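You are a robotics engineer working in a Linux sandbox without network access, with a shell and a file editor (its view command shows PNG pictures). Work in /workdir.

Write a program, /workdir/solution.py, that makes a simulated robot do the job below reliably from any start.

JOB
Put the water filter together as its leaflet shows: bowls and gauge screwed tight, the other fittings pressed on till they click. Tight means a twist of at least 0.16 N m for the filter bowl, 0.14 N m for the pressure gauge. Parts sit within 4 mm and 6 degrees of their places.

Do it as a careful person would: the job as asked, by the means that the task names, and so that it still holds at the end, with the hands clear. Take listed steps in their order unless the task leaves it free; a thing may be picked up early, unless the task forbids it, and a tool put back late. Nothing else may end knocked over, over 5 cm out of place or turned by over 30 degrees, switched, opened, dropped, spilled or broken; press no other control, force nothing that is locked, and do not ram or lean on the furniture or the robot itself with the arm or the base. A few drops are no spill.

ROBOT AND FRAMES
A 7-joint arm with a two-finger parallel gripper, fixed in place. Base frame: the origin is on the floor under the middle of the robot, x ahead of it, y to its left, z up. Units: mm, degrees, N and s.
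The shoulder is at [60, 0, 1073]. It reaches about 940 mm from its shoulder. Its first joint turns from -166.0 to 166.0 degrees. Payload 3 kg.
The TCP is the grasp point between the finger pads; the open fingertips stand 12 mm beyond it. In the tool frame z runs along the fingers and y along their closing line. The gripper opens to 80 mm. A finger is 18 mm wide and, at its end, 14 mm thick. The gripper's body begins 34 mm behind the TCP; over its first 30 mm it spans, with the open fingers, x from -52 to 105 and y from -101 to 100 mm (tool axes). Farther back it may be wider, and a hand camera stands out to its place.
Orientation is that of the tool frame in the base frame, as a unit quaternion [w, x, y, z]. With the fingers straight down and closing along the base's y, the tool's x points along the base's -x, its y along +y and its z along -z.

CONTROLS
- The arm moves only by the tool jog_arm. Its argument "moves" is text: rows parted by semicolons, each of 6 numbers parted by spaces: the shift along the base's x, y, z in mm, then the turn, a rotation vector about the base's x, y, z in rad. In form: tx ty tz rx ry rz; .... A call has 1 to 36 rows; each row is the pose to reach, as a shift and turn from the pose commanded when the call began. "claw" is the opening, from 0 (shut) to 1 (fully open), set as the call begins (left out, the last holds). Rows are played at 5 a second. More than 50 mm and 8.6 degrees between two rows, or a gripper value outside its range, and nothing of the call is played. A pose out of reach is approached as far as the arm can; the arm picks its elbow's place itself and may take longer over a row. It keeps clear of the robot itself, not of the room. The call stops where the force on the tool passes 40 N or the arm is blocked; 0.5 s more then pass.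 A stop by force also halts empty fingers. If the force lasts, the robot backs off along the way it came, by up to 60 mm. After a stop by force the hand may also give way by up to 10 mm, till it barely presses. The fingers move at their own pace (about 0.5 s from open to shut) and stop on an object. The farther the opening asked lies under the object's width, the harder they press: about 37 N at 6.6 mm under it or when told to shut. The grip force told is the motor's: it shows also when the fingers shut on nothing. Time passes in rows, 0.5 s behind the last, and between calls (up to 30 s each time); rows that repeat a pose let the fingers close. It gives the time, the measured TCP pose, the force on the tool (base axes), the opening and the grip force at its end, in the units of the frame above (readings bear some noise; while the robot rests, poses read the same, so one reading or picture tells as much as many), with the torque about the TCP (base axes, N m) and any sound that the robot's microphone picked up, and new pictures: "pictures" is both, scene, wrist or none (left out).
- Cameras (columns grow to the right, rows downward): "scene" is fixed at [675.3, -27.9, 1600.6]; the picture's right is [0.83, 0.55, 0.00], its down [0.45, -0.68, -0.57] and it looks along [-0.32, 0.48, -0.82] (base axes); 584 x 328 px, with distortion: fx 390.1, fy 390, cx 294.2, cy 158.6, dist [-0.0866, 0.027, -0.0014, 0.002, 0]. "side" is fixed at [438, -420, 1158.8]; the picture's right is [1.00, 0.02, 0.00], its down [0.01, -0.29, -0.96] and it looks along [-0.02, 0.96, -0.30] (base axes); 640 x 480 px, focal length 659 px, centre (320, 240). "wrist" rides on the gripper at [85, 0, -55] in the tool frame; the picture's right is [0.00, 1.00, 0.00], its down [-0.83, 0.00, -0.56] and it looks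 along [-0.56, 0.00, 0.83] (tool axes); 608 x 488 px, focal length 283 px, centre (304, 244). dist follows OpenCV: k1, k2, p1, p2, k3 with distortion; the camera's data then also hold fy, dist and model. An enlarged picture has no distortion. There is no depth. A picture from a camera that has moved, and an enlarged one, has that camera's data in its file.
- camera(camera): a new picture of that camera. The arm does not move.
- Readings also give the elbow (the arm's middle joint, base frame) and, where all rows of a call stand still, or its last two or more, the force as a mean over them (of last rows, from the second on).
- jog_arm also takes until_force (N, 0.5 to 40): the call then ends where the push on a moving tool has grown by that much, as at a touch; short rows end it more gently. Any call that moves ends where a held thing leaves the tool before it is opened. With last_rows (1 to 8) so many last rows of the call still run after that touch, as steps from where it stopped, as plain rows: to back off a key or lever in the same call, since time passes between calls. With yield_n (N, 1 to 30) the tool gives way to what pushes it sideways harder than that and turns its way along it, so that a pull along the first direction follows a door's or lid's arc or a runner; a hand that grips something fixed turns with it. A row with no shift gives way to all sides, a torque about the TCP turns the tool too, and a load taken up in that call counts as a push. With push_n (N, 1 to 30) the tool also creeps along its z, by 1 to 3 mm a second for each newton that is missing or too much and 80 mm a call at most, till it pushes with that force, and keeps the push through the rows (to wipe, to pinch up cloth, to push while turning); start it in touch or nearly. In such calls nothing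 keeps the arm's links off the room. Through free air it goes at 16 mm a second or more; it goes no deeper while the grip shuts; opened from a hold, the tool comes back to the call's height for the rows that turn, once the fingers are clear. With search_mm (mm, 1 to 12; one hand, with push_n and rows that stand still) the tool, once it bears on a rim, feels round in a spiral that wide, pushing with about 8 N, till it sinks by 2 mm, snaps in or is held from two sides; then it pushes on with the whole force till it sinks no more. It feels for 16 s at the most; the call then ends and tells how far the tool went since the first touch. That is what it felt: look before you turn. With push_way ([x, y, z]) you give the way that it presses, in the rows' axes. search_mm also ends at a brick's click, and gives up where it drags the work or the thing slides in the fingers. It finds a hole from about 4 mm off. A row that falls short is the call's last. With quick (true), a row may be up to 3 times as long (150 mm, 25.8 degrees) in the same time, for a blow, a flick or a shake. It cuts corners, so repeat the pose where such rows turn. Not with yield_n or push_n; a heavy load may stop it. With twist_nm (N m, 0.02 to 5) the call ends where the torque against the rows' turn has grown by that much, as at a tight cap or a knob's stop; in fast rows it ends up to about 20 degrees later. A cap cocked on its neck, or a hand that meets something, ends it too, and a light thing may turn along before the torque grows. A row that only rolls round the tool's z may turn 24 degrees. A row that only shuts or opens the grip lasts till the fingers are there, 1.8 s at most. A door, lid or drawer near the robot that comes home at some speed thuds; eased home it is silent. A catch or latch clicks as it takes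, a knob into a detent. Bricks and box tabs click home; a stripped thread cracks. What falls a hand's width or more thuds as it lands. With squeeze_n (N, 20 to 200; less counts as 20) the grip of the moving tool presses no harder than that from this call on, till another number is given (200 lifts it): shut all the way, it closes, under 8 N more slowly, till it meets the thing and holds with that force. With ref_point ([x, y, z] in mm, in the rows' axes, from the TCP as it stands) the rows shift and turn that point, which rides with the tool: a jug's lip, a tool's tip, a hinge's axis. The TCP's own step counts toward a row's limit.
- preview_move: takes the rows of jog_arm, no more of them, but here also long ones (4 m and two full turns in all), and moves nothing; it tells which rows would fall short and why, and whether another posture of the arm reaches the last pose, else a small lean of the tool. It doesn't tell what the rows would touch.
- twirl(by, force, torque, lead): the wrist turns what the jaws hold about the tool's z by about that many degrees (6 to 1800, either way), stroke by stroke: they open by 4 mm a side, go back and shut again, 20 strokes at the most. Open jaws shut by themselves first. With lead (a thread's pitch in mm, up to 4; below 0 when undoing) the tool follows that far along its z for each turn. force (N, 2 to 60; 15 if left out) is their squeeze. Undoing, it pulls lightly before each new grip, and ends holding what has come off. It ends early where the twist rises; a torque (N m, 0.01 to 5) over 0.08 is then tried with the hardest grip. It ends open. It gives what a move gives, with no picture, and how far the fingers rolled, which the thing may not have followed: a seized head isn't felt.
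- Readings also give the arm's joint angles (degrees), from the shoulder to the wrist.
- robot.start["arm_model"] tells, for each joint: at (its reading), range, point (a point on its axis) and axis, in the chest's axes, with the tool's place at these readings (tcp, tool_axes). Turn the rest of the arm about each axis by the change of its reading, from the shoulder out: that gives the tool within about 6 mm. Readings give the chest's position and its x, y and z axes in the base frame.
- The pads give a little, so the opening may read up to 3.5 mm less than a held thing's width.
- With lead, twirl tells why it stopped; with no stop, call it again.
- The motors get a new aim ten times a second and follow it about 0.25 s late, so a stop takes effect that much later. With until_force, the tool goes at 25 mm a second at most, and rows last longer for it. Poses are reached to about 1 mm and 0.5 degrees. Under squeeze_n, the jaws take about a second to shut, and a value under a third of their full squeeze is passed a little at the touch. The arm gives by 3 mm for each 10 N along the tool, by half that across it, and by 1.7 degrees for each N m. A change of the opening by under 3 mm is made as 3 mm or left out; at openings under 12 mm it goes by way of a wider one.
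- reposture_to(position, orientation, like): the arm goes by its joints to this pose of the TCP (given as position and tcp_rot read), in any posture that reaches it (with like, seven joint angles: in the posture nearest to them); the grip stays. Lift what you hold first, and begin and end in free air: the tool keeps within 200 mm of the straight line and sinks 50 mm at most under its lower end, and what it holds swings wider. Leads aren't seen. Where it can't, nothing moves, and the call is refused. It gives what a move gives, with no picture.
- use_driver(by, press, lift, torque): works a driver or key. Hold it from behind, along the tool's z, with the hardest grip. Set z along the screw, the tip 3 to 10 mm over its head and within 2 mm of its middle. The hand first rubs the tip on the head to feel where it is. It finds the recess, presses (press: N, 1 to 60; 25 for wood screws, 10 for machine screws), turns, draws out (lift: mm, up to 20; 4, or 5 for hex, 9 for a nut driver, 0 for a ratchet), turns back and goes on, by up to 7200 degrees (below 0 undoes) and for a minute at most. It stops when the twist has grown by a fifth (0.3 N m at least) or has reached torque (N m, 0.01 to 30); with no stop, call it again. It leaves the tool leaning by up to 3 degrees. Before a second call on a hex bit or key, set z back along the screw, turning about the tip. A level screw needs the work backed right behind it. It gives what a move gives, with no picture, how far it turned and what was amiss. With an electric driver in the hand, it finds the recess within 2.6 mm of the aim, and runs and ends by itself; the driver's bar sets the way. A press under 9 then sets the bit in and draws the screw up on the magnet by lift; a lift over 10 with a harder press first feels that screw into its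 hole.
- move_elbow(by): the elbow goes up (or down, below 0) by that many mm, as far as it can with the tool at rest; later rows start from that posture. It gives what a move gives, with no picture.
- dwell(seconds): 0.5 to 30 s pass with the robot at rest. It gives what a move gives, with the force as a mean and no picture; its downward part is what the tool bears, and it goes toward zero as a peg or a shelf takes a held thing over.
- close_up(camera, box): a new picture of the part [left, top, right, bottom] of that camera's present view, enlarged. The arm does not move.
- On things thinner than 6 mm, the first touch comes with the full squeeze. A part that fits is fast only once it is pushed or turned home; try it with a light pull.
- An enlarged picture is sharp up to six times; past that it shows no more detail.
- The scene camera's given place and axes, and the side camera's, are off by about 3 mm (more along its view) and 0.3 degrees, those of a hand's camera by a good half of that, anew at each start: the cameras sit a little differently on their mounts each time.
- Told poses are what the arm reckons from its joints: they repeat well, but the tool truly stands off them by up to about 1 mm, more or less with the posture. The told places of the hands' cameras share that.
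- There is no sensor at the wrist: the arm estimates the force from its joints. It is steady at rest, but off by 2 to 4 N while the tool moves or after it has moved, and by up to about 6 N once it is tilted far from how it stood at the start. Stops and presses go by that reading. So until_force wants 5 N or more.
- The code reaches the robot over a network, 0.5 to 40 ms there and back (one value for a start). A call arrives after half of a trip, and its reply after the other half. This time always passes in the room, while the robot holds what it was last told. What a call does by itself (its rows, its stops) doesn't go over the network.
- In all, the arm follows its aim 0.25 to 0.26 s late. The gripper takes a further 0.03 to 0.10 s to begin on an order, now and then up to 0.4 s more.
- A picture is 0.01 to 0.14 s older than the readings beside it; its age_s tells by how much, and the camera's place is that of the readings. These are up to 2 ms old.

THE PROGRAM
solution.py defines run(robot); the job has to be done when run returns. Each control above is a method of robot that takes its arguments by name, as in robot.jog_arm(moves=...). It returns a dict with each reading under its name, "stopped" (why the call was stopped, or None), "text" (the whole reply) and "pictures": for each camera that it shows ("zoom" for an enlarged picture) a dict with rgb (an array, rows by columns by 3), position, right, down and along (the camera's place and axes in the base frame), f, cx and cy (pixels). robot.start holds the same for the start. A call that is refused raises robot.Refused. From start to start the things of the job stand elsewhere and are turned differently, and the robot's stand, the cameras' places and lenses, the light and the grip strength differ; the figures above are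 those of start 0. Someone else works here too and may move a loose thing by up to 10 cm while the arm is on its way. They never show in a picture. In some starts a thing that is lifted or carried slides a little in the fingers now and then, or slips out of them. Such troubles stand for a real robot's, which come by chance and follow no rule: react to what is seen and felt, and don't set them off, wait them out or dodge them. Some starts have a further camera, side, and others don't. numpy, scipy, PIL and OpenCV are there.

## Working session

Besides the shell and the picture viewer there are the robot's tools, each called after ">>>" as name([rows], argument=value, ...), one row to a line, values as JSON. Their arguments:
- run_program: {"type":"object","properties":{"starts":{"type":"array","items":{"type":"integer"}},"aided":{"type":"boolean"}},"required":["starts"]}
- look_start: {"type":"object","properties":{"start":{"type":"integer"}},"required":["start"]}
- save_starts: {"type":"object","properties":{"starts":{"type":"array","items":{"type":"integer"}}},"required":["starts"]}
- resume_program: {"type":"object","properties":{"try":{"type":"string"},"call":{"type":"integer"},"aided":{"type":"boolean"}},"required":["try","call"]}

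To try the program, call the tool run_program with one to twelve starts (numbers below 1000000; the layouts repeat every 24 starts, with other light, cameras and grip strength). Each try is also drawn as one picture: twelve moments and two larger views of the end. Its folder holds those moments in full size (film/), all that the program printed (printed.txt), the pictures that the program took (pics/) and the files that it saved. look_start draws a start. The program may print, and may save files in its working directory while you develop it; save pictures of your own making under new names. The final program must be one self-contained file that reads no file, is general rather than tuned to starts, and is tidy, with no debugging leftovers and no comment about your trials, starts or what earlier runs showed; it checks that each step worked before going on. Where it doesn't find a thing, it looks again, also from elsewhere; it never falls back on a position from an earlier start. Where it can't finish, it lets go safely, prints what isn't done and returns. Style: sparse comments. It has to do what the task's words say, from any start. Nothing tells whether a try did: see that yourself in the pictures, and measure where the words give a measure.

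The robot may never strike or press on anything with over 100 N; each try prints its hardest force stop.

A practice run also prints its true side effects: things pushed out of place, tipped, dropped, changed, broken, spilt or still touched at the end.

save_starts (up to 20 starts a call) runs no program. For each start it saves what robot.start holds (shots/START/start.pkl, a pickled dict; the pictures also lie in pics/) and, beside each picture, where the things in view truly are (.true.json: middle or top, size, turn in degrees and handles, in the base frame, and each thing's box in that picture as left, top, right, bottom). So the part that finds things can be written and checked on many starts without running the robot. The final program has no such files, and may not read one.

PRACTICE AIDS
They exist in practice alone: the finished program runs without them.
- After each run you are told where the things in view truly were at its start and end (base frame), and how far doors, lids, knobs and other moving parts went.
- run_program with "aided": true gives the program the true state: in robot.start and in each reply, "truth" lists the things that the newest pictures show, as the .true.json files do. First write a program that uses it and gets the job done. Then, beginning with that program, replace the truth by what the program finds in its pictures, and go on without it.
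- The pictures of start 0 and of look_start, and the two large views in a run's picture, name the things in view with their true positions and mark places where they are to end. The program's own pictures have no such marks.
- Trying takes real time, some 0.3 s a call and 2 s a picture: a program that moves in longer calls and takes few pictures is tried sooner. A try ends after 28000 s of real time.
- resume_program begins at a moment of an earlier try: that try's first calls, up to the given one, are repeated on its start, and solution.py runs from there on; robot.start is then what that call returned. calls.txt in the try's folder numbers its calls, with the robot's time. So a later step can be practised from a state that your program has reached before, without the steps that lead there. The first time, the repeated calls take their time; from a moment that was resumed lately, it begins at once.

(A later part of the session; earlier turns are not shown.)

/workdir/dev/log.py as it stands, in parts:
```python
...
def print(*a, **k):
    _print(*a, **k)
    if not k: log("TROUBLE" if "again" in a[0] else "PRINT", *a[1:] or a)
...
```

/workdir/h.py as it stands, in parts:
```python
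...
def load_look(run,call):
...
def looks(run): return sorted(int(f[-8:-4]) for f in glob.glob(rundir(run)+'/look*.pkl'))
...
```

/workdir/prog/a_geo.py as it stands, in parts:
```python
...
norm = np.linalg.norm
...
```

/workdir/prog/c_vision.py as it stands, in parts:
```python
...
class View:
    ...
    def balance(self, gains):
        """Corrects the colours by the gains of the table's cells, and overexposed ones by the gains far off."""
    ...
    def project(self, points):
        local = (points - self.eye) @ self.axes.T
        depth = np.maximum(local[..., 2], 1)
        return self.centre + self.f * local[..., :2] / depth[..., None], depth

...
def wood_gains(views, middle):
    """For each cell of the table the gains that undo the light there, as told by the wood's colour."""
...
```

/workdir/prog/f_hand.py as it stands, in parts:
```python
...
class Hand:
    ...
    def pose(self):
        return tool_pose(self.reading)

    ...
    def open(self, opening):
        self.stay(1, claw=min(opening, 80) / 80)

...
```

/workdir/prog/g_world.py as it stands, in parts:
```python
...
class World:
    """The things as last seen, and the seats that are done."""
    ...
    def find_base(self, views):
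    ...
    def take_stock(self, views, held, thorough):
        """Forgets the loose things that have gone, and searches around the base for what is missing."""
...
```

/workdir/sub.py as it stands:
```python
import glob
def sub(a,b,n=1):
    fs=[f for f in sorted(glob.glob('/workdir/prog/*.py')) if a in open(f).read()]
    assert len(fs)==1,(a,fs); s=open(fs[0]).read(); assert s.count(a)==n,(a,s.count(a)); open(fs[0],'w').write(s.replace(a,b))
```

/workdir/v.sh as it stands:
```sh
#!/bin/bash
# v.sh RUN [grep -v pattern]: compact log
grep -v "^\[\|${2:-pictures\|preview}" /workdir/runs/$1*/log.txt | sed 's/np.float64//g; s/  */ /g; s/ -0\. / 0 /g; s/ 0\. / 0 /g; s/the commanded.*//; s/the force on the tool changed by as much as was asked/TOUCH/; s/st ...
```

```bash
cd /workdir && export OMP_NUM_THREADS=1 && cat prog/c_vision.py; cat runs/066_start129/calls.txt | tail -5
```

```text
# ---------------------------------------------------------------- vision

# Bounds on log(red/green), log(blue/green) and the brightest channel.
COLOURS = {
    "red": ((0.6, 2.5), (-0.42, 0.2), (30, 999)),
    "orange": ((0.29, 0.72), (-1.0, -0.41), (65, 999)),
    "yellow": ((-0.03, 0.36), (-2.5, -0.55), (80, 999)),
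    "green": ((-2.0, -0.35), (-1.0, -0.15), (25, 999)),
    "blue": ((-1.2, -0.17), (0.24, 1.3), (30, 999)),
    "bluish": ((-1.2, 0.2), (0.12, 1.3), (30, 999)),
    "black": ((-0.12, 0.12), (-0.1, 0.2), (1, 95)),
    "white": ((-0.08, 0.09), (-0.13, 0.1), (125, 999)),
    "steel": ((-0.1, 0.1), (-0.1, 0.14), (55, 999)),
    "clear": ((-0.25, 0.11), (-0.1, 0.3), (50, 999)),
    "pad": ((-0.15, 0.15), (-0.15, 0.2), (1, 100)),
    "dark": ((-3, 3), (-3, 3), (1, 45)),
    "mirror": ((-3, 3), (-3, 3), (1, 999)),
}
RESTING = (30, 30, 0.001, 0.001, 0.001, 30)
PERCHED = (30, 30, 3, 0.001, 0.001, 30)
TUMBLED = (30, 30, 10, 20, 20, 30)
CELL = 12
CELLS = np.insert((np.indices((201, 201)).T - 100.0) * CELL, 2, TABLE, -1)
WOOD = np.array([89, 68.5, 54])


def shades(rgb):
    logs = np.log(rgb + 4)
    return np.stack([logs[..., 0] - logs[..., 1], logs[..., 2] - logs[..., 1], 0.4 * logs.max(-1)], -1)


def limits(colour):
    red, blue, bright = COLOURS[colour]
    return np.array([red, blue, 0.4 * np.log(np.add(bright, 4))], np.float32).T


def likeness(shade, bounds):
    beyond = np.maximum(bounds[..., 0, :] - shade, shade - bounds[..., 1, :]).max(-1)
    return np.clip(1 - beyond / 0.1, 0, 1)


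class View:
    """A picture, with its camera and the fingers that stand in it."""

    def __init__(self, picture, tool, opening, offset, gains):
        self.raw = cv2.GaussianBlur(np.asarray(picture["rgb"], np.float32), (0, 0), 0.6)
        self.axes = np.array([picture["right"], picture["down"], picture["along"]], float)
        self.eye = np.array(picture["position"], float) + tool[:3, :3] @ offset
        self.f, self.centre = picture["f"], np.array([picture["cx"], picture["cy"]]) - 0.5
        self.size = np.array(self.raw.shape[1::-1])
        self.tool = tool
        self.fingers = [solid.moved(tool).grown(1.5) for solid in fingers(opening) + [PALM]]
        self.balance(gains)

    def balance(self, gains):
        """Corrects the colours by the gains of the table's cells, and overexposed ones by the gains far off."""
        rays = self.rays(np.indices(self.size).T)
        spots = self.eye[:2] + rays[..., :2] * (TABLE - self.eye[2]) / np.minimum(rays[..., 2:], -0.1)
        cells = np.float32((spots - CELLS[0, 0, :2]) / CELL)
        gain = cv2.remap(np.float32(gains), cells, None, cv2.INTER_LINEAR, borderMode=cv2.BORDER_REPLICATE)
        burnt = np.clip((self.raw.max(-1, keepdims=True) - 150) / 80, 0, 1)
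        self.rgb = self.raw * (gain + burnt * (np.float32(gains[0, 0]) - gain))

    def project(self, points):
        local = (points - self.eye) @ self.axes.T
        depth = np.maximum(local[..., 2], 1)
        return self.centre + self.f * local[..., :2] / depth[..., None], depth

    def rays(self, pixels):
        return unit((pixels - self.centre) / self.f @ self.axes[:2] + self.axes[2])

    def within(self, pixels):
        return ((pixels > 3) & (pixels < self.size - 4)).all(-1)

    def sample(self, pixels):
        flat = np.clip(pixels, -1, self.size).astype(np.float32).reshape(-1, 2)
        rows = np.resize(flat, (len(flat) // 1000 + 1, 1000, 2))
        rgb = cv2.remap(self.rgb, rows, None, cv2.INTER_LINEAR, borderMode=cv2.BORDER_REPLICATE)
        return rgb.reshape(-1, 3)[:len(flat)].reshape(pixels.shape[:-1] + (3,))


def outline(solids, edges, poses, eye, n):
    """Points on the outline as seen from the eye, their outward ways, lengths and colours."""
    eye = apply(inv(poses), eye[None])
    steps = (np.arange(n) + 0.5) / n * 2 - 1
    pieces = []
    for solid in solids:
        if not (solid.colour and solid.is_round):
            continue
        radius, _, half = solid.half
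        axis, middle = solid.frame[:3, 2], solid.frame[:3, 3]
        height = ((eye - middle) @ axis)[..., None]
        aside = eye - middle - height * axis + 1e-6 * solid.frame[:3, 0]
        front = unit(aside)
        side = np.cross(axis, front)
        limb = np.arccos(np.minimum(1, radius / norm(aside, axis=-1, keepdims=True)))
        for end in (-1, 1):
            out = np.cos(limb) * front + end * np.sin(limb) * side
            if half > 1:
                pieces.append((middle + radius * out + half * steps[:, None] * axis, axis, out,
                               2 * half / n * (limb > 0), solid.colour))
            if solid.rims:
                facing = end * height > half
                arc = np.where(facing, np.pi - limb, limb)
                around = arc * steps[:, None] + np.pi * facing
                out = np.cos(around) * front + np.sin(around) * side
                along = np.cross(axis, out)
                point = middle + radius * out + end * half * axis
                away = radius * out + end * half * axis
                pieces.append((point, along, away, 2 * arc * radius / n, solid.colour))
    for start, end, out, colour in edges:
        pieces.append(((start + end) / 2 + steps[:, None] * (end - start) / 2, unit(end - start), out,
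                       norm(end - start) / n, colour))
    points, along, out, length = (
        np.concatenate([np.broadcast_to(piece[k], (len(poses), n, 3)) for piece in pieces], 1) for k in range(4))
    across = np.cross(along, unit(points - eye))
    length = length[..., 0] * norm(across, axis=-1)
    across = unit(across) * np.sign((across * out).sum(-1, keepdims=True))
    colours = np.repeat([piece[4] for piece in pieces], n)
    return apply(poses, points), across @ poses[:, :3, :3].transpose(0, 2, 1), length, colours


def bounds_of(colours):
    names, index = np.unique(colours, return_inverse=True)
    return np.array([limits(name) for name in names])[index]


def agreement(view, points, outward, bounds, slack):
    """How well each point lies between the thing's colour and another, from 0 to 1."""
    inner, outer = (shades(view.sample(view.project(points + side * slack * outward)[0])) for side in (-1, 1))
    contrast = np.minimum(1, norm(inner - outer, axis=-1) / 0.16)
    # Green and blue are the only colours that the table and the base never take on.
    strictness = np.where(bounds[..., 1, 0] < 0, 0.9, 0.35)
    return likeness(inner, bounds) * contrast * (1 - strictness * likeness(outer, bounds))


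def seen_outline(kind, T, view, others, n=20):
    """The part of the outline that nothing hides and that has no like colour behind it."""
    solids = sum(kind.looks(T), [])
    points, outward, length, colours = outline(solids, kind.edges, T[None], view.eye, n)
    points, outward, length = points[0], outward[0], length[0]
    pixels, depth = view.project(points)
    seen = view.within(pixels) & (length > 1e-3)
    aside = outward * np.maximum(0.8, 1.5 * depth / view.f)[:, None]
    rays = np.stack([points, points + aside, points - aside]) - view.eye
    own = [solid.moved(T) for solid in solids]
    for solid in own + others:
        middle = solid.frame[:3, 3] - view.eye
        if norm(np.cross(unit(rays[1]), middle), axis=1).min() < norm(solid.half) + 3:
            entry = solid.entry(view.eye, rays)
            seen &= entry[0] > 1 - (1.2 if solid in own else 2.5) / depth
            if solid not in own:
                seen &= (entry[1] > 1 - 3 / depth) & ((entry[2] == np.inf) | (colours != solid.colour))
            seen &= (entry[1] == np.inf) | (colours != solid.colour)
    return points[seen], outward[seen], length[seen], colours[seen]


def find_edges(view, points, outward, colours, reach):
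    """For each point the plane through the eye and the nearest fitting edge, and its weight."""
    pixels, depth = view.project(points)
    rays = unit(points - view.eye)
    along = unit(view.project(points + 0.1 * np.cross(rays, outward))[0] - pixels)
    normal = along[:, ::-1] * [1, -1]
    normal *= np.sign((normal * (view.project(points + 0.1 * outward)[0] - pixels)).sum(1, keepdims=True))
    spread = np.maximum(reach * view.f / depth, 1.5)[:, None]
    span = int(min(1.6 * spread.max(), 60)) + 4
    steps = np.arange(-span, span + 1)
    profile = view.sample(pixels[:, None] + steps[:, None] * normal[:, None])
    like = likeness(shades(profile), bounds_of(colours)[:, None])
    change = norm(profile[:, 3:-1] - profile[:, 1:-3], axis=-1) / (profile[:, 2:-2].max(-1) + 40)
    slope = norm(profile[:, 3:-1] - profile[:, 1:-3], axis=-1)
    merit = np.minimum(change, 0.15 + 0.2 * change) * (0.1 + like[:, :-4]) * (1 - 0.6 * like[:, 4:])
    merit[:, 1:-1] *= (slope[:, 1:-1] >= slope[:, :-2]) & (slope[:, 1:-1] >= slope[:, 2:])
    merit *= np.exp(-(steps[2:-2] / spread) ** 2)
    best = merit[:, 1:-1].argmax(1) + 1
    rows = np.arange(len(best))
    before, at, after = (slope[rows, best + k] for k in (-1, 0, 1))
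    offset = steps[best + 2] + np.clip(0.5 * (after - before) / (2 * at - before - after + 1e-6), -0.5, 0.5)
    found = pixels + offset[:, None] * normal
    planes = unit(np.cross(view.rays(found), view.rays(found + along)))
    return planes, np.minimum(1, merit[rows, best] / 0.1)


def fit(kind, T, views, others, reach, spread=RESTING, frame=None):
    """Moves the pose onto the edges in the views, by about `spread` (mm, degrees) in `frame`."""
    if frame is None:
        frame = shift(*Thing(kind, T).middle)
    stiffness = np.diag(1 / (np.array(spread) * np.repeat([1, np.pi / 180], 3)) ** 2)
    local, move = inv(frame) @ T, np.zeros(6)
    stiffness[3:, 3:] += 1e6 * kind.is_round * np.outer(local[:3, 2], local[:3, 2])
    for scale in (1, 0.6, 0.3, 0.15):
        data = []
        for view in views:
            points, outward, length, colours = seen_outline(kind, T, view, others + view.fingers)
            if len(points):
                planes, weight = find_edges(view, points, outward, colours, reach * scale)
                pixel = view.project(points)[1] / view.f
                data.append((apply(inv(T), points), planes @ frame[:3, :3], planes @ (view.eye - frame[:3, 3]),
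                             pixel, weight * np.minimum(1, length / pixel / 3)))
        if not data:
            break
        points, planes, level, pixel, weight = map(np.concatenate, zip(*data))
        for _ in range(4):
            arms = apply(pose(rotation(move[3:]), np.zeros(3)) @ local, points)
            miss = level - ((arms + move[:3]) * planes).sum(1)
            J = np.hstack([planes, np.cross(arms, planes)])
            trust = weight / (1 + (miss / np.maximum(0.6 * pixel, reach * scale / 3)) ** 2) / (0.8 * pixel) ** 2
            move += np.linalg.solve(J.T * trust @ J + stiffness, J.T @ (trust * miss) - stiffness @ move)
        T = frame @ pose(rotation(move[3:]), move[:3]) @ local
    return T


def judge(kind, T, views, others):
    """How well the views bear the pose out (0 to 1), and the length and the share of outline that they show."""
    good = total = share = 0.0
    for view in views:
        points, outward, length, colours = seen_outline(kind, T, view, others + view.fingers)
        if len(points):
            slack = np.maximum(1.2, 1.6 * view.project(points)[1] / view.f)[:, None]
            good += length @ agreement(view, points, outward, bounds_of(colours), slack)
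            total += length.sum()
            share += length.sum() / outline(sum(kind.looks(T), []), kind.edges, T[None], view.eye, 4)[2].sum()
    return good / (total + 10), total, share


def best_fit(kind, starts, views, others, *how):
    """The best of the fits from several starts, and its score."""
    fits = [fit(kind, T, views, others, *how) for T in starts]
    return max(((T, judge(kind, T, views, others)[0]) for T in fits), key=lambda entry: entry[1])


def rough_scores(kind, poses, view, n):
    """How well the view shows the marks in each pose, by n points on each piece of outline."""
    scores = []
    for batch in np.array_split(poses, len(poses) // 4000 + 1):
        points, outward, length, colours = outline(kind.looks(poses[0])[0], kind.edges, batch, view.eye, n)
        good = agreement(view, points, outward, bounds_of(colours), kind.slack)
        shown = length * view.within(view.project(points)[0])
        scores.append((good * shown).sum(1) / np.maximum(shown.sum(1), 0.6 * length.sum(1)))
    return np.concatenate(scores)


def guesses(kind, rest, view, others, region):
    """Likely poses of a thing that rests this way, from the patches of its colour."""
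    marks = kind.looks(rest)[0]
    anchor = apply(rest, marks[0].frame[:3, 3])
    level = TABLE + anchor[2]
    pixel = max(view.eye[2] - level, 60) / view.f
    like = likeness(shades(view.rgb), limits(marks[0].colour))
    near, wide = (cv2.GaussianBlur(like, (0, 0), min(30, k * marks[0].half[0] / pixel)) for k in (0.6, 1.8))
    stands_out = near - 0.8 * wide
    step = max(1, round(kind.slack / pixel))
    pixels = np.argwhere(near[::step, ::step] > 0.015)[:, ::-1] * step
    pixels = pixels[np.argsort(-stands_out[pixels[:, 1], pixels[:, 0]])]
    rays = view.rays(pixels)
    distance = (level - view.eye[2]) / np.minimum(rays[:, 2], -1e-3)
    spots = view.eye + rays * distance[:, None]
    free = region(spots[:, :2])
    for solid in others + view.fingers:
        if solid.colour != "clear":
            free[free] = solid.entry(view.eye, rays[free]) > distance[free] + 3
    count = 1 if kind.is_round and abs(rest[2, 2]) > 0.9 else kind.headings
    spots = spots[free][:max(8000, 30000 // count)]
    turned = turn(Z, np.arange(count) * 360 / count) @ shift(*-anchor) @ rest
    alike = apply(turned, [mark.frame[:3, 3] for mark in marks if mark.colour == marks[0].colour])
    pixels = np.clip(view.project(spots[:, None, None] + alike)[0].round(), 0, view.size - 1).astype(int)
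    merit = stands_out[pixels[..., 1], pixels[..., 0]]
    merit = merit[..., 0] + merit.mean(-1)
    spot, way = np.unravel_index(np.argsort(-merit, None)[:max(30000, 1000 * count)], merit.shape)
    poses = shift(*spots[spot].T) @ turned[way]
    for n, keep in ((2, 1500), (8, 300)):
        if len(poses):
            poses = poses[np.argsort(-rough_scores(kind, poses, view, n))[:keep]]
    return poses


def overlaps(thing, others):
    """Whether the thing would stand inside another. It may stand on a block or around a post."""
    core = np.array([apply(s.frame, [(0, 0, -0.6 * s.half[2]), (0, 0, 0), (0, 0, 0.6 * s.half[2])])
                     for s in thing.solids[:2]]).reshape(-1, 3)
    grow = min(thing.kind.solids[0].half[0], 15) / 2
    sizes = (0.8 * s.half + grow if s.colour and s.half[2] > 1 else s.half * (not s.is_round) for s in others)
    return any((np.abs(apply(inv(s.frame), core)) < size).all(1).any() for s, size in zip(others, sizes))


def candidates(kind, rests, count, views, others, region):
    """The likeliest distinct poses for each way of resting, with their rough scores in the two best views."""
    for rest in rests:
        poses = np.concatenate([guesses(kind, rest, view, others, region) for view in views])
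        if not len(poses):
            continue
        scores = np.sort([rough_scores(kind, poses, view, 8) for view in views], 0)[-2:].mean(0)
        middles = apply(poses, kind.middle[None])[:, 0]
        for _ in range(count):
            if scores.max() > 0.15:
                best = scores.argmax()
                yield poses[best], scores[best]
                alike = np.trace(poses[:, :3, :3] @ poses[best, :3, :3].T, axis1=1, axis2=2) > 2.5
                scores[alike & (norm(middles - middles[best], axis=1) < 4 * kind.slack)] = 0


def detect(kind, count, views, others, region, hints=(), thorough=False):
    """Up to `count` things of a kind that the views show in a region of the table, the surest first."""
    starts = [(T, RESTING, 0) for T in hints]
    starts += [(T, RESTING, 0) for T, _ in candidates(kind, kind.rests, count + 3, views, others, region)]
    for rests, spread, handicap in ((kind.perches, PERCHED, 0.05), (kind.tumbles, TUMBLED, 0.12)) * thorough:
        odd = sorted(candidates(kind, rests, 2, views, others, region), key=lambda entry: -entry[1])
        starts += [(T, spread, handicap) for T, _ in odd[:len(rests)]]
    least, rated = kind.sure - 0.1 * (thorough or len(hints) > 0), []
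    for start, spread, handicap in starts:
        T = fit(kind, start, views, others, 2 * kind.slack, spread)
        if max(apart(T, start)) > 2:
            T = fit(kind, T, views, others, 2 * kind.slack, spread)
        score, length, _ = judge(kind, T, views, others)
        if score - handicap > least and apply(T, kind.skin)[:, 2].min() > TABLE - 4:
            rated.append(((score - handicap - least + 0.05) * length, Thing(kind, T)))
    found = []
    for _, thing in sorted(rated, key=lambda entry: -entry[0]):
        if len(found) < count and not overlaps(thing, others + [s for t in found for s in t.solids]):
            found.append(thing)
    return found


def wood_gains(views, middle):
    """For each cell of the table the gains that undo the light there, as told by the wood's colour."""
    pixels = [view.project(CELLS)[0] for view in views]
    casts = np.log(np.array([view.sample(p) + 1 for view, p in zip(views, pixels)]) / WOOD)
    # Sunlight makes the wood brighter and warmer, but leaves these two blends of the channels alone.
    blends = casts @ np.array([(18, -26, 8), (0, 5.6, -8)]).T
    seen = np.array([view.within(p) for view, p in zip(views, pixels)])
    near = seen & (np.abs(blends[..., 0]) < 1.8) & (norm(CELLS[..., :2] - middle, axis=-1) < 250)
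    wood = seen & (norm(blends - np.median(blends[near], 0), axis=-1) < 1)
    wood = wood * cv2.GaussianBlur(wood.mean(0), (0, 0), 1.2) ** 3
    cast = usual = np.median(casts[near], 0)
    for _ in range(3):
        weight = wood / (1 + (norm(casts - cast, axis=-1) / 0.3) ** 2)
        sums = (weight[..., None] * np.insert(casts - usual, 3, 1, -1)).sum(0)
        sums = cv2.GaussianBlur(sums, (0, 0), 2.5) + 0.1 * cv2.GaussianBlur(sums, (0, 0), 8)
        cast = usual + sums[..., :3] / (sums[..., 3:] + 0.005)
    # Paler things than wood gain less in brightness.
    return np.exp(0.4 * (cast - usual).mean(-1, keepdims=True) - cast)


def white_gain(view, opening):
    """The gains that make the fingers' white a neutral grey."""
    spots = [(8.7, side * (opening / 2 + 12), z) for side in (-1, 1) for z in np.arange(-3, 6)]
    return 165 / np.median(view.sample(view.project(apply(view.tool, spots))[0]), 0).reshape(1, 1, 3)


def camera_offset(view, opening):
    """How far the camera stands off its told place (tool axes), from the edges of the pads."""
    lines = [((8.7, 9.5, -5), (8.7, 9.5, 6), Y), ((-7, 8.2, -6.2), (7, 8.2, -6.2), Y),
             ((8.7, 1.5, 9.3), (8.7, 7, 9.3), Z), ((-8.7, 1.5, -6.2), (-8.7, 7, -6.2), -X)]
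    edges = [((np.array(a) + Y * opening / 2) * mirror, (np.array(b) + Y * opening / 2) * mirror, out * mirror, "pad")
             for a, b, out in lines for mirror in ((1, 1, 1), (1, -1, 1))]
    pads = Kind("pads", [], edges=edges)
    view.fingers = []
    T = view.tool
    for reach in (4, 1):
        T = fit(pads, T, [view], [], reach, (10, 10, 10, 0.01, 0.01, 0.01), T)
    return (inv(T) @ view.tool)[:3, 3], judge(pads, T, [view], [])[0]


12 19.7 s jog_arm
13 20.6 s jog_arm
14 20.7 s preview_move
15 22.6 s jog_arm
16 23.6 s jog_arm
```

```bash
cd /workdir && export OMP_NUM_THREADS=1 && cat > t70.py <<'E'
exec(open('/workdir/h.py').read())
import faulthandler; faulthandler.dump_traceback_later(60,repeat=True)
run='066_start129'
views=[]
for c in looks(run):
    v,w,held,d=load_look(run,c); views.append(v)
gains=np.reshape(d['state']['gain'],(1,1,3))
w=World(arm)
print(w.find_base(views[:1])); middle=w.base.pose[:2,3]; print(middle)
gains=gains*wood_gains(views,middle)
for v in views: v.balance(gains)
print(w.find_base(views),flush=True)
_d=detect
def detect(kind,*a,**k):
    t=time.time(); r=_d(kind,*a,**k); print(kind.name,len(r),round(time.time()-t,1),flush=True); return r
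w.take_stock(views,None,False)
E
timeout 200 python3 t70.py 2>&1 | tail -40; ls -la --time-style=full-iso runs/066_start129/ runs/066_start128/log.txt runs/066_start132/log.txt | cut -c20-; free -m
```

```text
True
[332.9 500.3]
True
leaflet 1 4.4
leaflet 0 4.2
jar lid 3 1.4
jar lid 0 1.2
jar lid 3 1.3
jar lid 0 1.1
ceramic cartridge 1 2.2
sediment cartridge 1 4.1
carbon cartridge 1 4.2
filter bowl 3 6.7
seal 3 2.7
tap knob 1 2.5
drain cap 1 3.5
inlet elbow 1 8.3
pressure gauge 1 8.7
Timeout (0:01:00)!
Thread 0x00007eff9aafb780 (most recent call first):
  File "<string>", line 635 in guesses
  File "<string>", line 658 in candidates
  File "<string>", line 674 in detect
  File "/workdir/t70.py", line 15 in detect
  File "<string>", line 1263 in search
  File "<string>", line 1297 in take_stock
  File "/workdir/t70.py", line 16 in <module>
spout 1 39.5
agent 87883 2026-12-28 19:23:40.051280328 +0000 runs/066_start128/log.txt
agent 92722 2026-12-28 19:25:41.271393206 +0000 runs/066_start132/log.txt



t agent    4096 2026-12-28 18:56:13.963350650 +0000 .
t agent    4096 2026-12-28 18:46:11.615376383 +0000 ..
t agent     295 1970-01-01 00:00:00.000000000 +0000 calls.txt
t agent    4096 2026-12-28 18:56:13.715350661 +0000 film
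t agent 1240618 1970-01-01 00:00:00.000000000 +0000 film.png
t agent    1498 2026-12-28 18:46:20.379376009 +0000 log.txt
t agent 4454666 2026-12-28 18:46:08.993732725 +0000 look0007.pkl
t agent 4454844 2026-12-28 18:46:15.631376212 +0000 look0010.pkl
t agent 4454849 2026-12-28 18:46:18.463376091 +0000 look0013.pkl
t agent 4454849 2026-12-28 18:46:20.623375999 +0000 look0016.pkl
t agent    4096 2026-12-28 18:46:20.315376012 +0000 pics
t agent       0 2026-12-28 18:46:00.459376860 +0000 printed.txt
t agent   92425 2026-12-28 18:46:00.060431211 +0000 solution.py
t agent    1347 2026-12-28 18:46:01.879376799 +0000 states.pkl
               total        used        free      shared  buff/cache   available
Mem:            3984         373        3332          13         520        3611
Swap:              0           0           0
```

```bash
cd /workdir && for r in runs/066_*; do echo $r $(grep -m3 '^\[' $r/log.txt | tr '\n' ' ') $(ls -l --time-style=+%H:%M:%S $r/look00[0-3]*.pkl | awk '{print $6}' | sed -n '4,5p' | tr '\n' ' ') $(grep '^\[' $r/log.txt | tail -1) $(ls -l --time-style=+%H:%M:%S $r/log.txt | awk '{print $6}'); done; nproc; cat prog/a_geo.py | head -30; grep -n "SPOUT = " -A22 prog/b_things.py
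```

```text
runs/066_start120 [0] call 0 cpu 1 [1] call 15 cpu 114 [2] call 22 cpu 116 18:46:27 18:58:04 [61] call 590 cpu 220 19:22:40
runs/066_start121 [0] call 0 cpu 1 [1] call 15 cpu 111 [2] call 21 cpu 113 18:46:35 18:57:55 [58] call 595 cpu 207 19:22:59
runs/066_start123 [0] call 0 cpu 1 [1] call 15 cpu 113 [2] call 21 cpu 115 18:46:27 18:58:01 [52] call 522 cpu 178 19:19:39
runs/066_start124 [0] call 0 cpu 1 [1] call 15 cpu 112 [2] call 22 cpu 115 18:46:40 18:58:02 [82] call 753 cpu 398 19:29:41
runs/066_start125 [0] call 0 cpu 1 [1] call 15 cpu 117 [2] call 21 cpu 118 18:46:40 18:58:10 [58] call 592 cpu 217 19:23:17
runs/066_start128 [0] call 0 cpu 0 [1] call 15 cpu 113 [2] call 22 cpu 115 18:46:13 18:57:52 [64] call 616 cpu 228 19:23:40
runs/066_start129 [0] call 0 cpu 1 18:46:20 [0] call 0 cpu 1 18:46:20
runs/066_start132 [0] call 0 cpu 1 [1] call 15 cpu 114 [2] call 22 cpu 116 18:46:32 18:58:04 [68] call 652 cpu 272 19:25:41
runs/066_start133 [0] call 0 cpu 1 [1] call 15 cpu 111 [2] call 21 cpu 113 18:46:25 18:57:54 [58] call 559 cpu 215 19:22:34
runs/066_start135 [0] call 0 cpu 1 [1] call 15 cpu 116 [2] call 22 cpu 118 18:46:13 18:58:03 [58] call 565 cpu 211 19:21:38
runs/066_start140 [0] call 0 cpu 0 [1] call 15 cpu 114 [2] call 19 cpu 124 18:46:13 18:58:08 [85] call 764 cpu 301 19:27:06
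runs/066_start141 [0] call 0 cpu 0 [1] call 15 cpu 114 [2] call 22 cpu 116 18:46:14 18:57:53 [66] call 627 cpu 233 19:23:41
2
"""Puts the water filter together, finding everything with the wrist camera.

Lengths are in mm. A pose is a 4x4 matrix; a part's frame lies in the middle of
its open end, with z along its axis.
"""
from contextlib import suppress
from dataclasses import dataclass, field, replace
from functools import cached_property
from itertools import product

import cv2
import numpy as np
from scipy.ndimage import maximum_filter1d
from scipy.spatial.transform import Rotation, Slerp

TABLE = 730.0
X, Y, Z = np.eye(3)
inv = np.linalg.inv
norm = np.linalg.norm


class Trouble(Exception):
    """Something went otherwise than planned."""


class FellShort(Trouble):
    """The arm's joints didn't allow a move."""


# ---------------------------------------------------------------- geometry
135:SPOUT = Kind("spout",
136-             [post(12, 27.5, 28.5, "steel")] + [rod(5.2, a, b, "steel", rims=False) for a, b in zip(ARCH, ARCH[1:])],
137-             [post(12, 0, 27.5, "mirror"), rod(5.2, (0, 0, 28.5), ARCH[0], "mirror", rims=False),
138-              rod(5.2, ARCH[-1], (65, 0, 96), "mirror", rims=False)],
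139-             [shift(z=11.5)] + [shift(z=12) @ turn(X, side) for side in (93, -93)],
140-             headings=72,
141-             grips=[Grip(shift(x, 0, level) @ turn(Z, way + side), 10.4, exact=not way)
142-                    for x, level, way in ((4, 125, 0), (0, 60, 90)) for side in (0, 180)])
143-HOLDER = Kind("spout holder", [], [block((-30, -33, 0), (85, 33, 11)), post(6, 11, 25)])
144-
145-DECK, NECK, FRONT_ROW, BACK_ROW = 32.0, 48.0, -42.0, 26.0
146-STUBS = {"green": 52, "red": 0, "blue": -104, "black": -52, "white": 104}
147-POSTS = {"white": -85, "black": 0, "orange": 85}
148-BASE = Kind("filter base",
149-            [post(16.4, DECK, DECK + 0.5, colour, x, FRONT_ROW) for colour, x in STUBS.items()]
150-            + [post(24.25, DECK, NECK - 1.5, "white", x, BACK_ROW) for x in POSTS.values()],
151-            [post(6.2, DECK, DECK + 14, None, x, FRONT_ROW) for x in STUBS.values()]
152-            + [post(6.5, DECK, 80, None, x, BACK_ROW) for x in POSTS.values()]
153-            + [block((-127, -67, 0), (127, 67, DECK))],
154-            edges=[edge for colour, x in POSTS.items()
155-                   for edge in border(block((x - 20, -16.2, DECK), (x + 20, -7.2, DECK + 0.5)), colour)],
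156-            slack=6, sure=0.45, headings=90,
157-            grips=[Grip(shift(0, BACK_ROW, NECK - 1) @ turn(Z, side), 48.5) for side in (0, 180)])
```

```bash
cd /workdir && export OMP_NUM_THREADS=1 && cat > t71.py <<'E'
exec(open('/workdir/h.py').read())
import resource,cProfile,pstats,tracemalloc
run='066_start129'
views=[]
for c in looks(run):
    v,w,held,d=load_look(run,c); views.append(v)
gains=np.reshape(d['state']['gain'],(1,1,3))
w=World(arm)
w.find_base(views[:1]); middle=w.base.pose[:2,3]
gains=gains*wood_gains(views,middle)
for v in views: v.balance(gains)
print('rss',resource.getrusage(0).ru_maxrss/1e3)
w.find_base(views)
_d=detect
def detect(kind,*a,**k):
    t=time.time(); r=_d(kind,*a,**k); print(kind.name,len(r),round(time.time()-t,1),'rss',resource.getrusage(0).ru_maxrss//1000,[np.round(x.pose[:3,3],1) for x in r][:1],flush=True); return r
cProfile.run('w.take_stock(views,None,False)','/workdir/tmp/prof')
pstats.Stats('/workdir/tmp/prof').sort_stats('tottime').print_stats(14)
E
timeout 300 python3 t71.py 2>&1 | cut -c1-150 | grep -v '^$'; sed -n 30,156p prog/a_geo.py
```

```text
rss 229.292
leaflet 1 4.5 rss 251 [array([496.2, 650.6, 730. ])]
leaflet 0 4.5 rss 251 []
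jar lid 3 2.1 rss 251 [array([ 99.2, 870. , 730. ])]
jar lid 0 1.8 rss 251 []
jar lid 3 2.1 rss 251 [array([ 32.8, 681.9, 730. ])]
jar lid 0 1.6 rss 251 []
ceramic cartridge 1 3.1 rss 251 [array([179.7, 481.6, 730. ])]
sediment cartridge 1 5.0 rss 251 [array([211.6, 360.9, 730. ])]
carbon cartridge 1 5.2 rss 251 [array([286. , 707.3, 730. ])]
filter bowl 3 8.7 rss 251 [array([413.9, 583.8, 758.5])]
seal 3 3.8 rss 251 [array([230.2, 639.1, 730. ])]
tap knob 1 3.9 rss 251 [array([128.9, 549.7, 730. ])]
drain cap 1 4.8 rss 251 [array([478.9, 543.9, 730. ])]
inlet elbow 1 9.0 rss 251 [array([129.3, 381.1, 742. ])]
pressure gauge 1 9.1 rss 251 [array([135. , 691.6, 730. ])]
spout 1 40.6 rss 583 [array([314.9, 242. , 741.5])]
Mon Dec 28 19:37:14 2026    /workdir/tmp/prof
         35255926 function calls (35255874 primitive calls) in 109.869 seconds
   Ordered by: internal time
   List reduced from 284 to 14 due to restriction <14>
   ncalls  tottime  percall  cumtime  percall filename:lineno(function)
   912147   37.112    0.000   37.112    0.000 {method 'reduce' of 'numpy.ufunc' objects}
    26149   12.388    0.000   12.388    0.000 <string>:433(project)
     6903    6.487    0.001   23.095    0.003 <string>:451(outline)
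    33766    4.393    0.000   17.290    0.001 <string>:101(entry)
      128    4.285    0.033   70.903    0.554 <string>:612(guesses)
     7592    2.313    0.000    2.313    0.000 {remap}
     7720    2.261    0.000   10.645    0.001 <string>:406(likeness)
     5028    1.954    0.000   28.787    0.006 <string>:506(seen_outline)
    81584    1.743    0.000    4.722    0.000 <string>:108(<genexpr>)
# ---------------------------------------------------------------- geometry

def unit(v):
    return v / (norm(v, axis=-1, keepdims=True) + 1e-12)


def rotation(vector):
    return Rotation.from_rotvec(vector).as_matrix()


def rotvec(R):
    return Rotation.from_matrix(R).as_rotvec()


def pose(R, p):
    R, p = np.asarray(R, float), np.asarray(p, float)
    T = np.zeros(np.broadcast_shapes(R.shape[:-2], p.shape[:-1]) + (4, 4))
    T[..., :3, :3], T[..., :3, 3], T[..., 3, 3] = R, p, 1
    return T


def shift(x=0.0, y=0.0, z=0.0):
    return pose(np.eye(3), np.stack(np.broadcast_arrays(x, y, z), -1))


def turn(axis, degrees):
    return pose(rotation(np.radians(degrees)[..., None] * axis), np.zeros(3))


def apply(T, points):
    return np.asarray(points, float) @ np.swapaxes(T[..., :3, :3], -1, -2) + (
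        T[:3, 3] if T.ndim == 2 else T[..., None, :3, 3])


def angle(a, b):
    return np.degrees(np.arccos(np.clip(np.sum(unit(a) * unit(b), -1), -1, 1)))


def heading(v):
    return np.degrees(np.arctan2(v[1], v[0]))


def apart(A, B):
    """The distance and the angle between poses."""
    return (norm(A[..., :3, 3] - B[..., :3, 3], axis=-1),
            np.degrees(norm(rotvec(A[..., :3, :3] @ np.swapaxes(B[..., :3, :3], -1, -2)), axis=-1)))


def tool_pose(reading):
    w, x, y, z = reading["tcp_rot"]
    return pose(Rotation.from_quat([x, y, z, w]).as_matrix(), reading["position"])


DOWN = turn(Y, 180)


@dataclass(eq=False)
class Solid:
    """A box, or a cylinder along its z."""
    frame: np.ndarray
    half: np.ndarray
    is_round: bool = False
    colour: str = None
    rims: bool = True

    def moved(self, T):
        return Solid(T @ self.frame, self.half, self.is_round, self.colour, self.rims)

    def grown(self, mm):
        return Solid(self.frame, self.half + mm, self.is_round)

    def entry(self, origins, ways):
        """How far along each ray the solid begins; inf for a miss."""
        R = inv(self.frame[:3, :3]).T
        o, d = (origins - self.frame[:3, 3]) @ R / self.half, ways @ R / self.half + 1e-12
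        o, d = np.broadcast_arrays(o, d)
        near, far = (-np.sign(d) - o) / d, (np.sign(d) - o) / d
        if self.is_round:
            a, b, c = ((u[..., :2] * v[..., :2]).sum(-1) for u, v in ((d, d), (o, d), (o, o)))
            square = b * b - a * (c - 1)
            root = np.sqrt(np.abs(square)) * np.sign(square)
            near[..., :2], far[..., :2] = ((-b - root) / a)[..., None], ((-b + root) / a)[..., None]
        near, far = near.max(-1), far.min(-1)
        return np.where((near < far) & (far > 0), near, np.inf)

    def surface(self, step):
        sides = [np.linspace(-1, 1, int(2 * h / step) + 2) for h in self.half]
        grid = np.stack(np.meshgrid(*sides), -1).reshape(-1, 3)
        grid = grid[np.abs(grid).max(1) > 0.999]
        if self.is_round:
            grid[:, :2] = unit(grid[:, :2]) * np.abs(grid[:, :2]).max(1, keepdims=True)
        return apply(self.frame, grid * self.half)


def rod(radius, start, end, colour=None, rims=True):
    start, end = np.array(start, float), np.array(end, float)
    z = unit(end - start)
    x = unit(np.cross(z, X if abs(z[1]) > 0.9 else Y))
    frame = pose(np.stack([x, np.cross(z, x), z], 1), (start + end) / 2)
    return Solid(frame, np.array([radius, radius, norm(end - start) / 2]), True, colour, rims)


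def post(radius, low, high, colour=None, x=0, y=0):
    return rod(radius, (x, y, low), (x, y, high), colour)


def block(low, high):
    low, high = np.array(low, float), np.array(high, float)
    return Solid(shift(*(low + high) / 2), np.abs(high - low) / 2)


def skin(solids, step):
    """Points on the outside of the solids."""
    points = np.concatenate([solid.surface(step) for solid in solids])
    for solid in solids:
        depth = solid.half * ([0.7, 0.7, 1] if solid.is_round else 1) - np.abs(apply(inv(solid.frame), points))
        points = points[depth.min(1) < 1]
    return points[np.unique(np.round(points / step * 2), axis=0, return_index=True)[1]]


def border(block_, colour):
    """The edges of a block's top, each as start, end, outward way and the colour inside."""
    corners = apply(block_.frame, block_.half * [(-1, -1, 1), (1, -1, 1), (1, 1, 1), (-1, 1, 1)])
    return [(a, b, unit(np.cross(b - a, block_.frame[:3, 2])), colour)
            for a, b in zip(corners, np.roll(corners, -1, 0))]
```

```bash
cd /workdir && export OMP_NUM_THREADS=1 && cp -r prog prog_v6 && cat > e.py <<'E'
from sub import sub
sub('''from functools import cached_property
''','''from functools import cached_property, reduce
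''')
sub('''def unit(v):
    return v / (norm(v, axis=-1, keepdims=True) + 1e-12)
''','''def dot(a, b):
    return np.einsum("...i,...i", a, b)


def largest(v):
    return reduce(np.maximum, np.moveaxis(v, -1, 0))


def unit(v):
    return v / (np.sqrt(dot(v, v))[..., None] + 1e-12)
''')
sub("np.clip(np.sum(unit(a) * unit(b), -1), -1, 1)","np.clip(dot(unit(a), unit(b)), -1, 1)")
sub("a, b, c = ((u[..., :2] * v[..., :2]).sum(-1) for u, v","a, b, c = (dot(u[..., :2], v[..., :2]) for u, v")
sub("near, far = near.max(-1), far.min(-1)","near, far = largest(near), -largest(-far)")
sub("0.4 * logs.max(-1)]","0.4 * largest(logs)]")
sub("beyond = np.maximum(bounds[..., 0, :] - shade, shade - bounds[..., 1, :]).max(-1)","beyond = largest(np.maximum(bounds[..., 0, :] - shade, shade - bounds[..., 1, :]))")
sub('''    length = length[..., 0] * norm(across, axis=-1)
    across = unit(across) * np.sign((across * out).sum(-1, keepdims=True))
''','''    length = length[..., 0] * np.sqrt(dot(across, across))
    across = unit(across) * np.sign(dot(across, out))[..., None]
''')
sub('''    pixels = np.clip(view.project(spots[:, None, None] + alike)[0].round(), 0, view.size - 1).astype(int)
    merit = stands_out[pixels[..., 1], pixels[..., 0]]
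    merit = merit[..., 0] + merit.mean(-1)
''','''    merit = np.zeros((len(spots), count))
    for way, mark in np.ndindex(alike.shape[:2]):
        column, row = np.clip(view.project(spots + alike[way, mark])[0].round(), 0, view.size - 1).astype(int).T
        merit[:, way] += stands_out[row, column] * ((mark == 0) + 1 / alike.shape[1])
''')
sub("len(poses) // 4000 + 1):","len(poses) // 500 + 1):")
E
python3 e.py; timeout 300 python3 t71.py 2>&1 | cut -c1-150 | grep -v '^$'
```

```text
rss 161.944
leaflet 1 4.4 rss 229 [array([496.2, 650.6, 730. ])]
leaflet 0 4.2 rss 229 []
jar lid 3 2.0 rss 229 [array([ 99.2, 870. , 730. ])]
jar lid 0 1.6 rss 229 []
jar lid 3 1.9 rss 229 [array([ 32.8, 681.9, 730. ])]
jar lid 0 1.5 rss 229 []
ceramic cartridge 1 2.6 rss 229 [array([179.7, 481.6, 730. ])]
sediment cartridge 1 3.9 rss 229 [array([211.6, 360.9, 730. ])]
carbon cartridge 1 4.2 rss 229 [array([286. , 707.3, 730. ])]
filter bowl 3 7.7 rss 229 [array([413.9, 583.8, 758.5])]
seal 3 3.8 rss 229 [array([230.2, 639.1, 730. ])]
tap knob 1 3.5 rss 229 [array([128.9, 549.7, 730. ])]
drain cap 1 4.7 rss 229 [array([478.9, 543.9, 730. ])]
inlet elbow 1 8.7 rss 229 [array([129.3, 381.1, 742. ])]
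pressure gauge 1 7.5 rss 229 [array([135. , 691.6, 730. ])]
spout 1 30.4 rss 229 [array([314.9, 242. , 741.5])]
Mon Dec 28 19:39:04 2026    /workdir/tmp/prof
         46507917 function calls (46507865 primitive calls) in 92.680 seconds
   Ordered by: internal time
   List reduced from 300 to 14 due to restriction <14>
   ncalls  tottime  percall  cumtime  percall filename:lineno(function)
    58275    9.475    0.000    9.475    0.000 <string>:441(project)
    14401    8.793    0.001   27.927    0.002 <string>:459(outline)
   542476    5.190    0.000    5.190    0.000 {method 'reduce' of 'numpy.ufunc' objects}
    33766    4.802    0.000    9.265    0.000 <string>:109(entry)
   396601    4.239    0.000    4.239    0.000 {built-in method numpy._core._multiarray_umath.c_einsum}
      128    3.616    0.028   54.011    0.422 <string>:620(guesses)
    22588    2.944    0.000    2.944    0.000 {remap}
    22716    2.700    0.000    3.610    0.000 <string>:414(likeness)
   306611    2.452    0.000    5.377    0.000 <string>:40(unit)
     5028    2.196    0.000   29.266    0.006 <string>:514(seen_outline)
```

```bash
cd /workdir && for r in 124 128 132 141; do echo == $r; W=170 ./v.sh 066_start$r | grep -B7 "TROUBLE.*\(40 N\|refused\)" ; done
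```

```text
== 124
 #451 n1 {claw: 0.5} p[283.0 572.5 780.6] F[0.4 -1.5 -0.2] w39.7 g0 q[104 42 -32 120 1 13 64] 
 #452 n8 {} p[283.6 571.4 782.2] F[0.3 -1.6 -1.6] w39.7 g0 q[66 37 -1 124 -22 -4 19] 
 #453 n4 {claw: 0 squeeze_n: 30} p[283.3 571.3 781.3] F[-2.4 -0.8 -1.3] w29.8 g27 q[66 37 -1 124 -22 -4 19] 
 #454 n24 {twist_nm: 0.45} p[282.7 571.9 781.5] F[-3.9 0.7 -0.3] w29.8 g27 q[104 42 -32 120 2 13 64] 
 #455 n1 {claw: 0.5} p[282.9 571.9 781.6] F[0.4 0.4 -0.2] w39.7 g0 q[104 42 -32 120 2 13 64] 
 #456 n8 {} p[283.3 570.9 782.0] F[0.7 -1.2 -1.1] w39.7 g0 q[67 37 -1 125 -21 -4 18] 
 #457 n4 {claw: 0 squeeze_n: 30} p[283.3 570.8 782.0] F[1.5 -4.2 -1.5] w29.8 g16 q[66 37 0 124 -21 -4 18] row 1: the force on the tool passed its limit at 40 N (the readi
TROUBLE row 1: the force on the tool passed its limit at 40 N (the readings are from after the stop); 
== 128
 #167 n2 {claw: 0.84} p[514.7 450.2 879.9] F[0.1 0.4 0.2] w67.5 g0 q[84 39 -44 105 35 50 -7] 
 #168 n16 {} p[514.8 449.5 885.7] F[-1.6 -1.0 0.9] w67.5 g0 q[66 31 -23 106 16 46 -116] 
 #169 n4 {claw: 0 squeeze_n: 25} p[514.9 449.5 885.8] F[-1.1 -0.8 0.8] w55.8 g22 q[66 31 -23 106 16 46 -116] 
 #170 n36 {twist_nm: 0.45} p[514.2 449.4 884.4] F[-3.0 -1.7 4.5] w55.8 g22 q[81 37 -41 106 31 49 -23] 
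 #171 n13 {twist_nm: 0.45} p[514.0 449.5 884.2] F[-4.3 -3.0 3.7] w55.8 g22 q[84 38 -44 105 34 50 -8] 
 #172 n1 {claw: 0.84} p[514.0 449.5 884.2] F[-1.2 -1.0 0.4] w66.6 g0 q[84 38 -44 106 34 50 -8] 
 #173 n2 {claw: 0.83} p[514.8 449.7 878.2] F[0.2 -2.8 1.8] w66.6 g0 q[84 39 -44 105 35 50 -7] 
TROUBLE refused: row 1 steps farther than a row can; nothing moved
--
 #299 n14 {} p[574.3 391.4 1038.2] F[-1.5 -0.9 -0.7] w55.8 g37 q[41 19 -4 98 1 63 -53] 
 base True score 0.69 share 0.43 moved [ 0.6 -0.2 0 ] 0.1 err [ 1.6 -0.4 0 ] tilt 0.0/0 yaw -45.0/-45.0
 #301 n27 {uf: 8} p[575.5 391.5 911.4] F[-1.9 -1.7 0.6] w55.8 g38 q[42 28 -5 104 3 48 -54] 
 base True score 0.68 share 0.32 moved [-0.6 0 0. ] 0.0 err [ 1. -0.3 0 ] tilt 0.0/0 yaw -45.0/-45.0
 in hand: err [-0.8 0.6 -0.3] tilt 0.2/1 yaw 89.8/105.0
 #303 n8 {uf: 6} p[574.1 390.3 893.1] F[-3.6 -0.7 3.0] w55.8 g37 q[41 29 -4 105 3 46 -54] 
 #304 n1 {claw: 0.84} p[576.6 387.6 893.0] F[0.7 0.4 -0.4] w66.6 g0 q[41 29 -4 105 3 46 -55] row 1: the force on the tool passed its limit at 40 N (the readings are from 
TROUBLE row 1: the force on the tool passed its limit at 40 N (the readings are from after the stop); 
== 132
 #364 n2 {claw: 0.83} p[479.5 431.0 879.8] F[-0.4 1.3 0.0] w66.8 g0 q[25 26 22 116 -14 41 -31] 
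 #365 n14 {} p[479.3 430.5 885.5] F[-0.5 0.8 -0.5] w66.8 g0 q[7 30 40 115 -28 44 -127] 
 #366 n4 {claw: 0 squeeze_n: 25} p[480.5 428.4 885.8] F[-1.2 -4.1 -0.1] w56.2 g24 q[7 30 40 115 -28 44 -127] 
 #367 n36 {twist_nm: 0.45} p[481.8 430.8 884.8] F[6.5 3.0 1.0] w56.2 g24 q[20 26 27 115 -18 42 -57] 
 #368 n19 {twist_nm: 0.45} p[481.6 431.4 884.9] F[6.5 2.4 1.1] w55.4 g25 q[24 26 22 115 -14 42 -32] 
 #369 n1 {claw: 0.84} p[481.6 431.5 884.8] F[-0.2 0.8 -0.3] w67.4 g0 q[24 26 23 115 -14 42 -33] 
 #370 n2 {claw: 0.84} p[479.3 430.5 878.4] F[0.0 1.0 -0.2] w67.4 g0 q[24 26 22 116 -14 41 -31] 
TROUBLE refused: row 1 steps farther than a row can; nothing moved
== 141
 #152 n14 {} p[432.3 518.2 1027.8] F[0.2 1.3 -1.4] w55.9 g46 q[42 18 14 102 -5 61 -142] 
 base True score 0.61 share 0.46 moved [0.3 0.5 0 ] 0.1 err [ 1.3 -0.5 0 ] tilt 0.0/0 yaw -40.1/-40.0
 #154 n25 {uf: 8} p[431.7 517.5 910.5] F[-0.2 1.0 -1.3] w55.9 g46 q[44 27 12 107 -7 47 -141] 
 base True score 0.48 share 0.37 moved [ 0.1 0.1 0 ] 0.0 err [ 1.4 -0.4 0 ] tilt 0.0/0 yaw -40.1/-40.0
 in hand: err [ 1.9 -0.7 -0.4] tilt 0.1/0 yaw -159.9/5.0
 #156 n8 {uf: 6} p[432.0 517.6 892.5] F[-1.3 0.3 3.3] w55.7 g46 q[44 28 12 107 -8 45 -141] 
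 #157 n1 {claw: 0.84} p[434.3 514.1 892.5] F[-1.2 -1.4 -0.2] w66.5 g0 q[43 28 12 108 -8 45 -141] row 1: the force on the tool passed its limit at 40 N (the readings are f
TROUBLE row 1: the force on the tool passed its limit at 40 N (the readings are from after the stop); 
```

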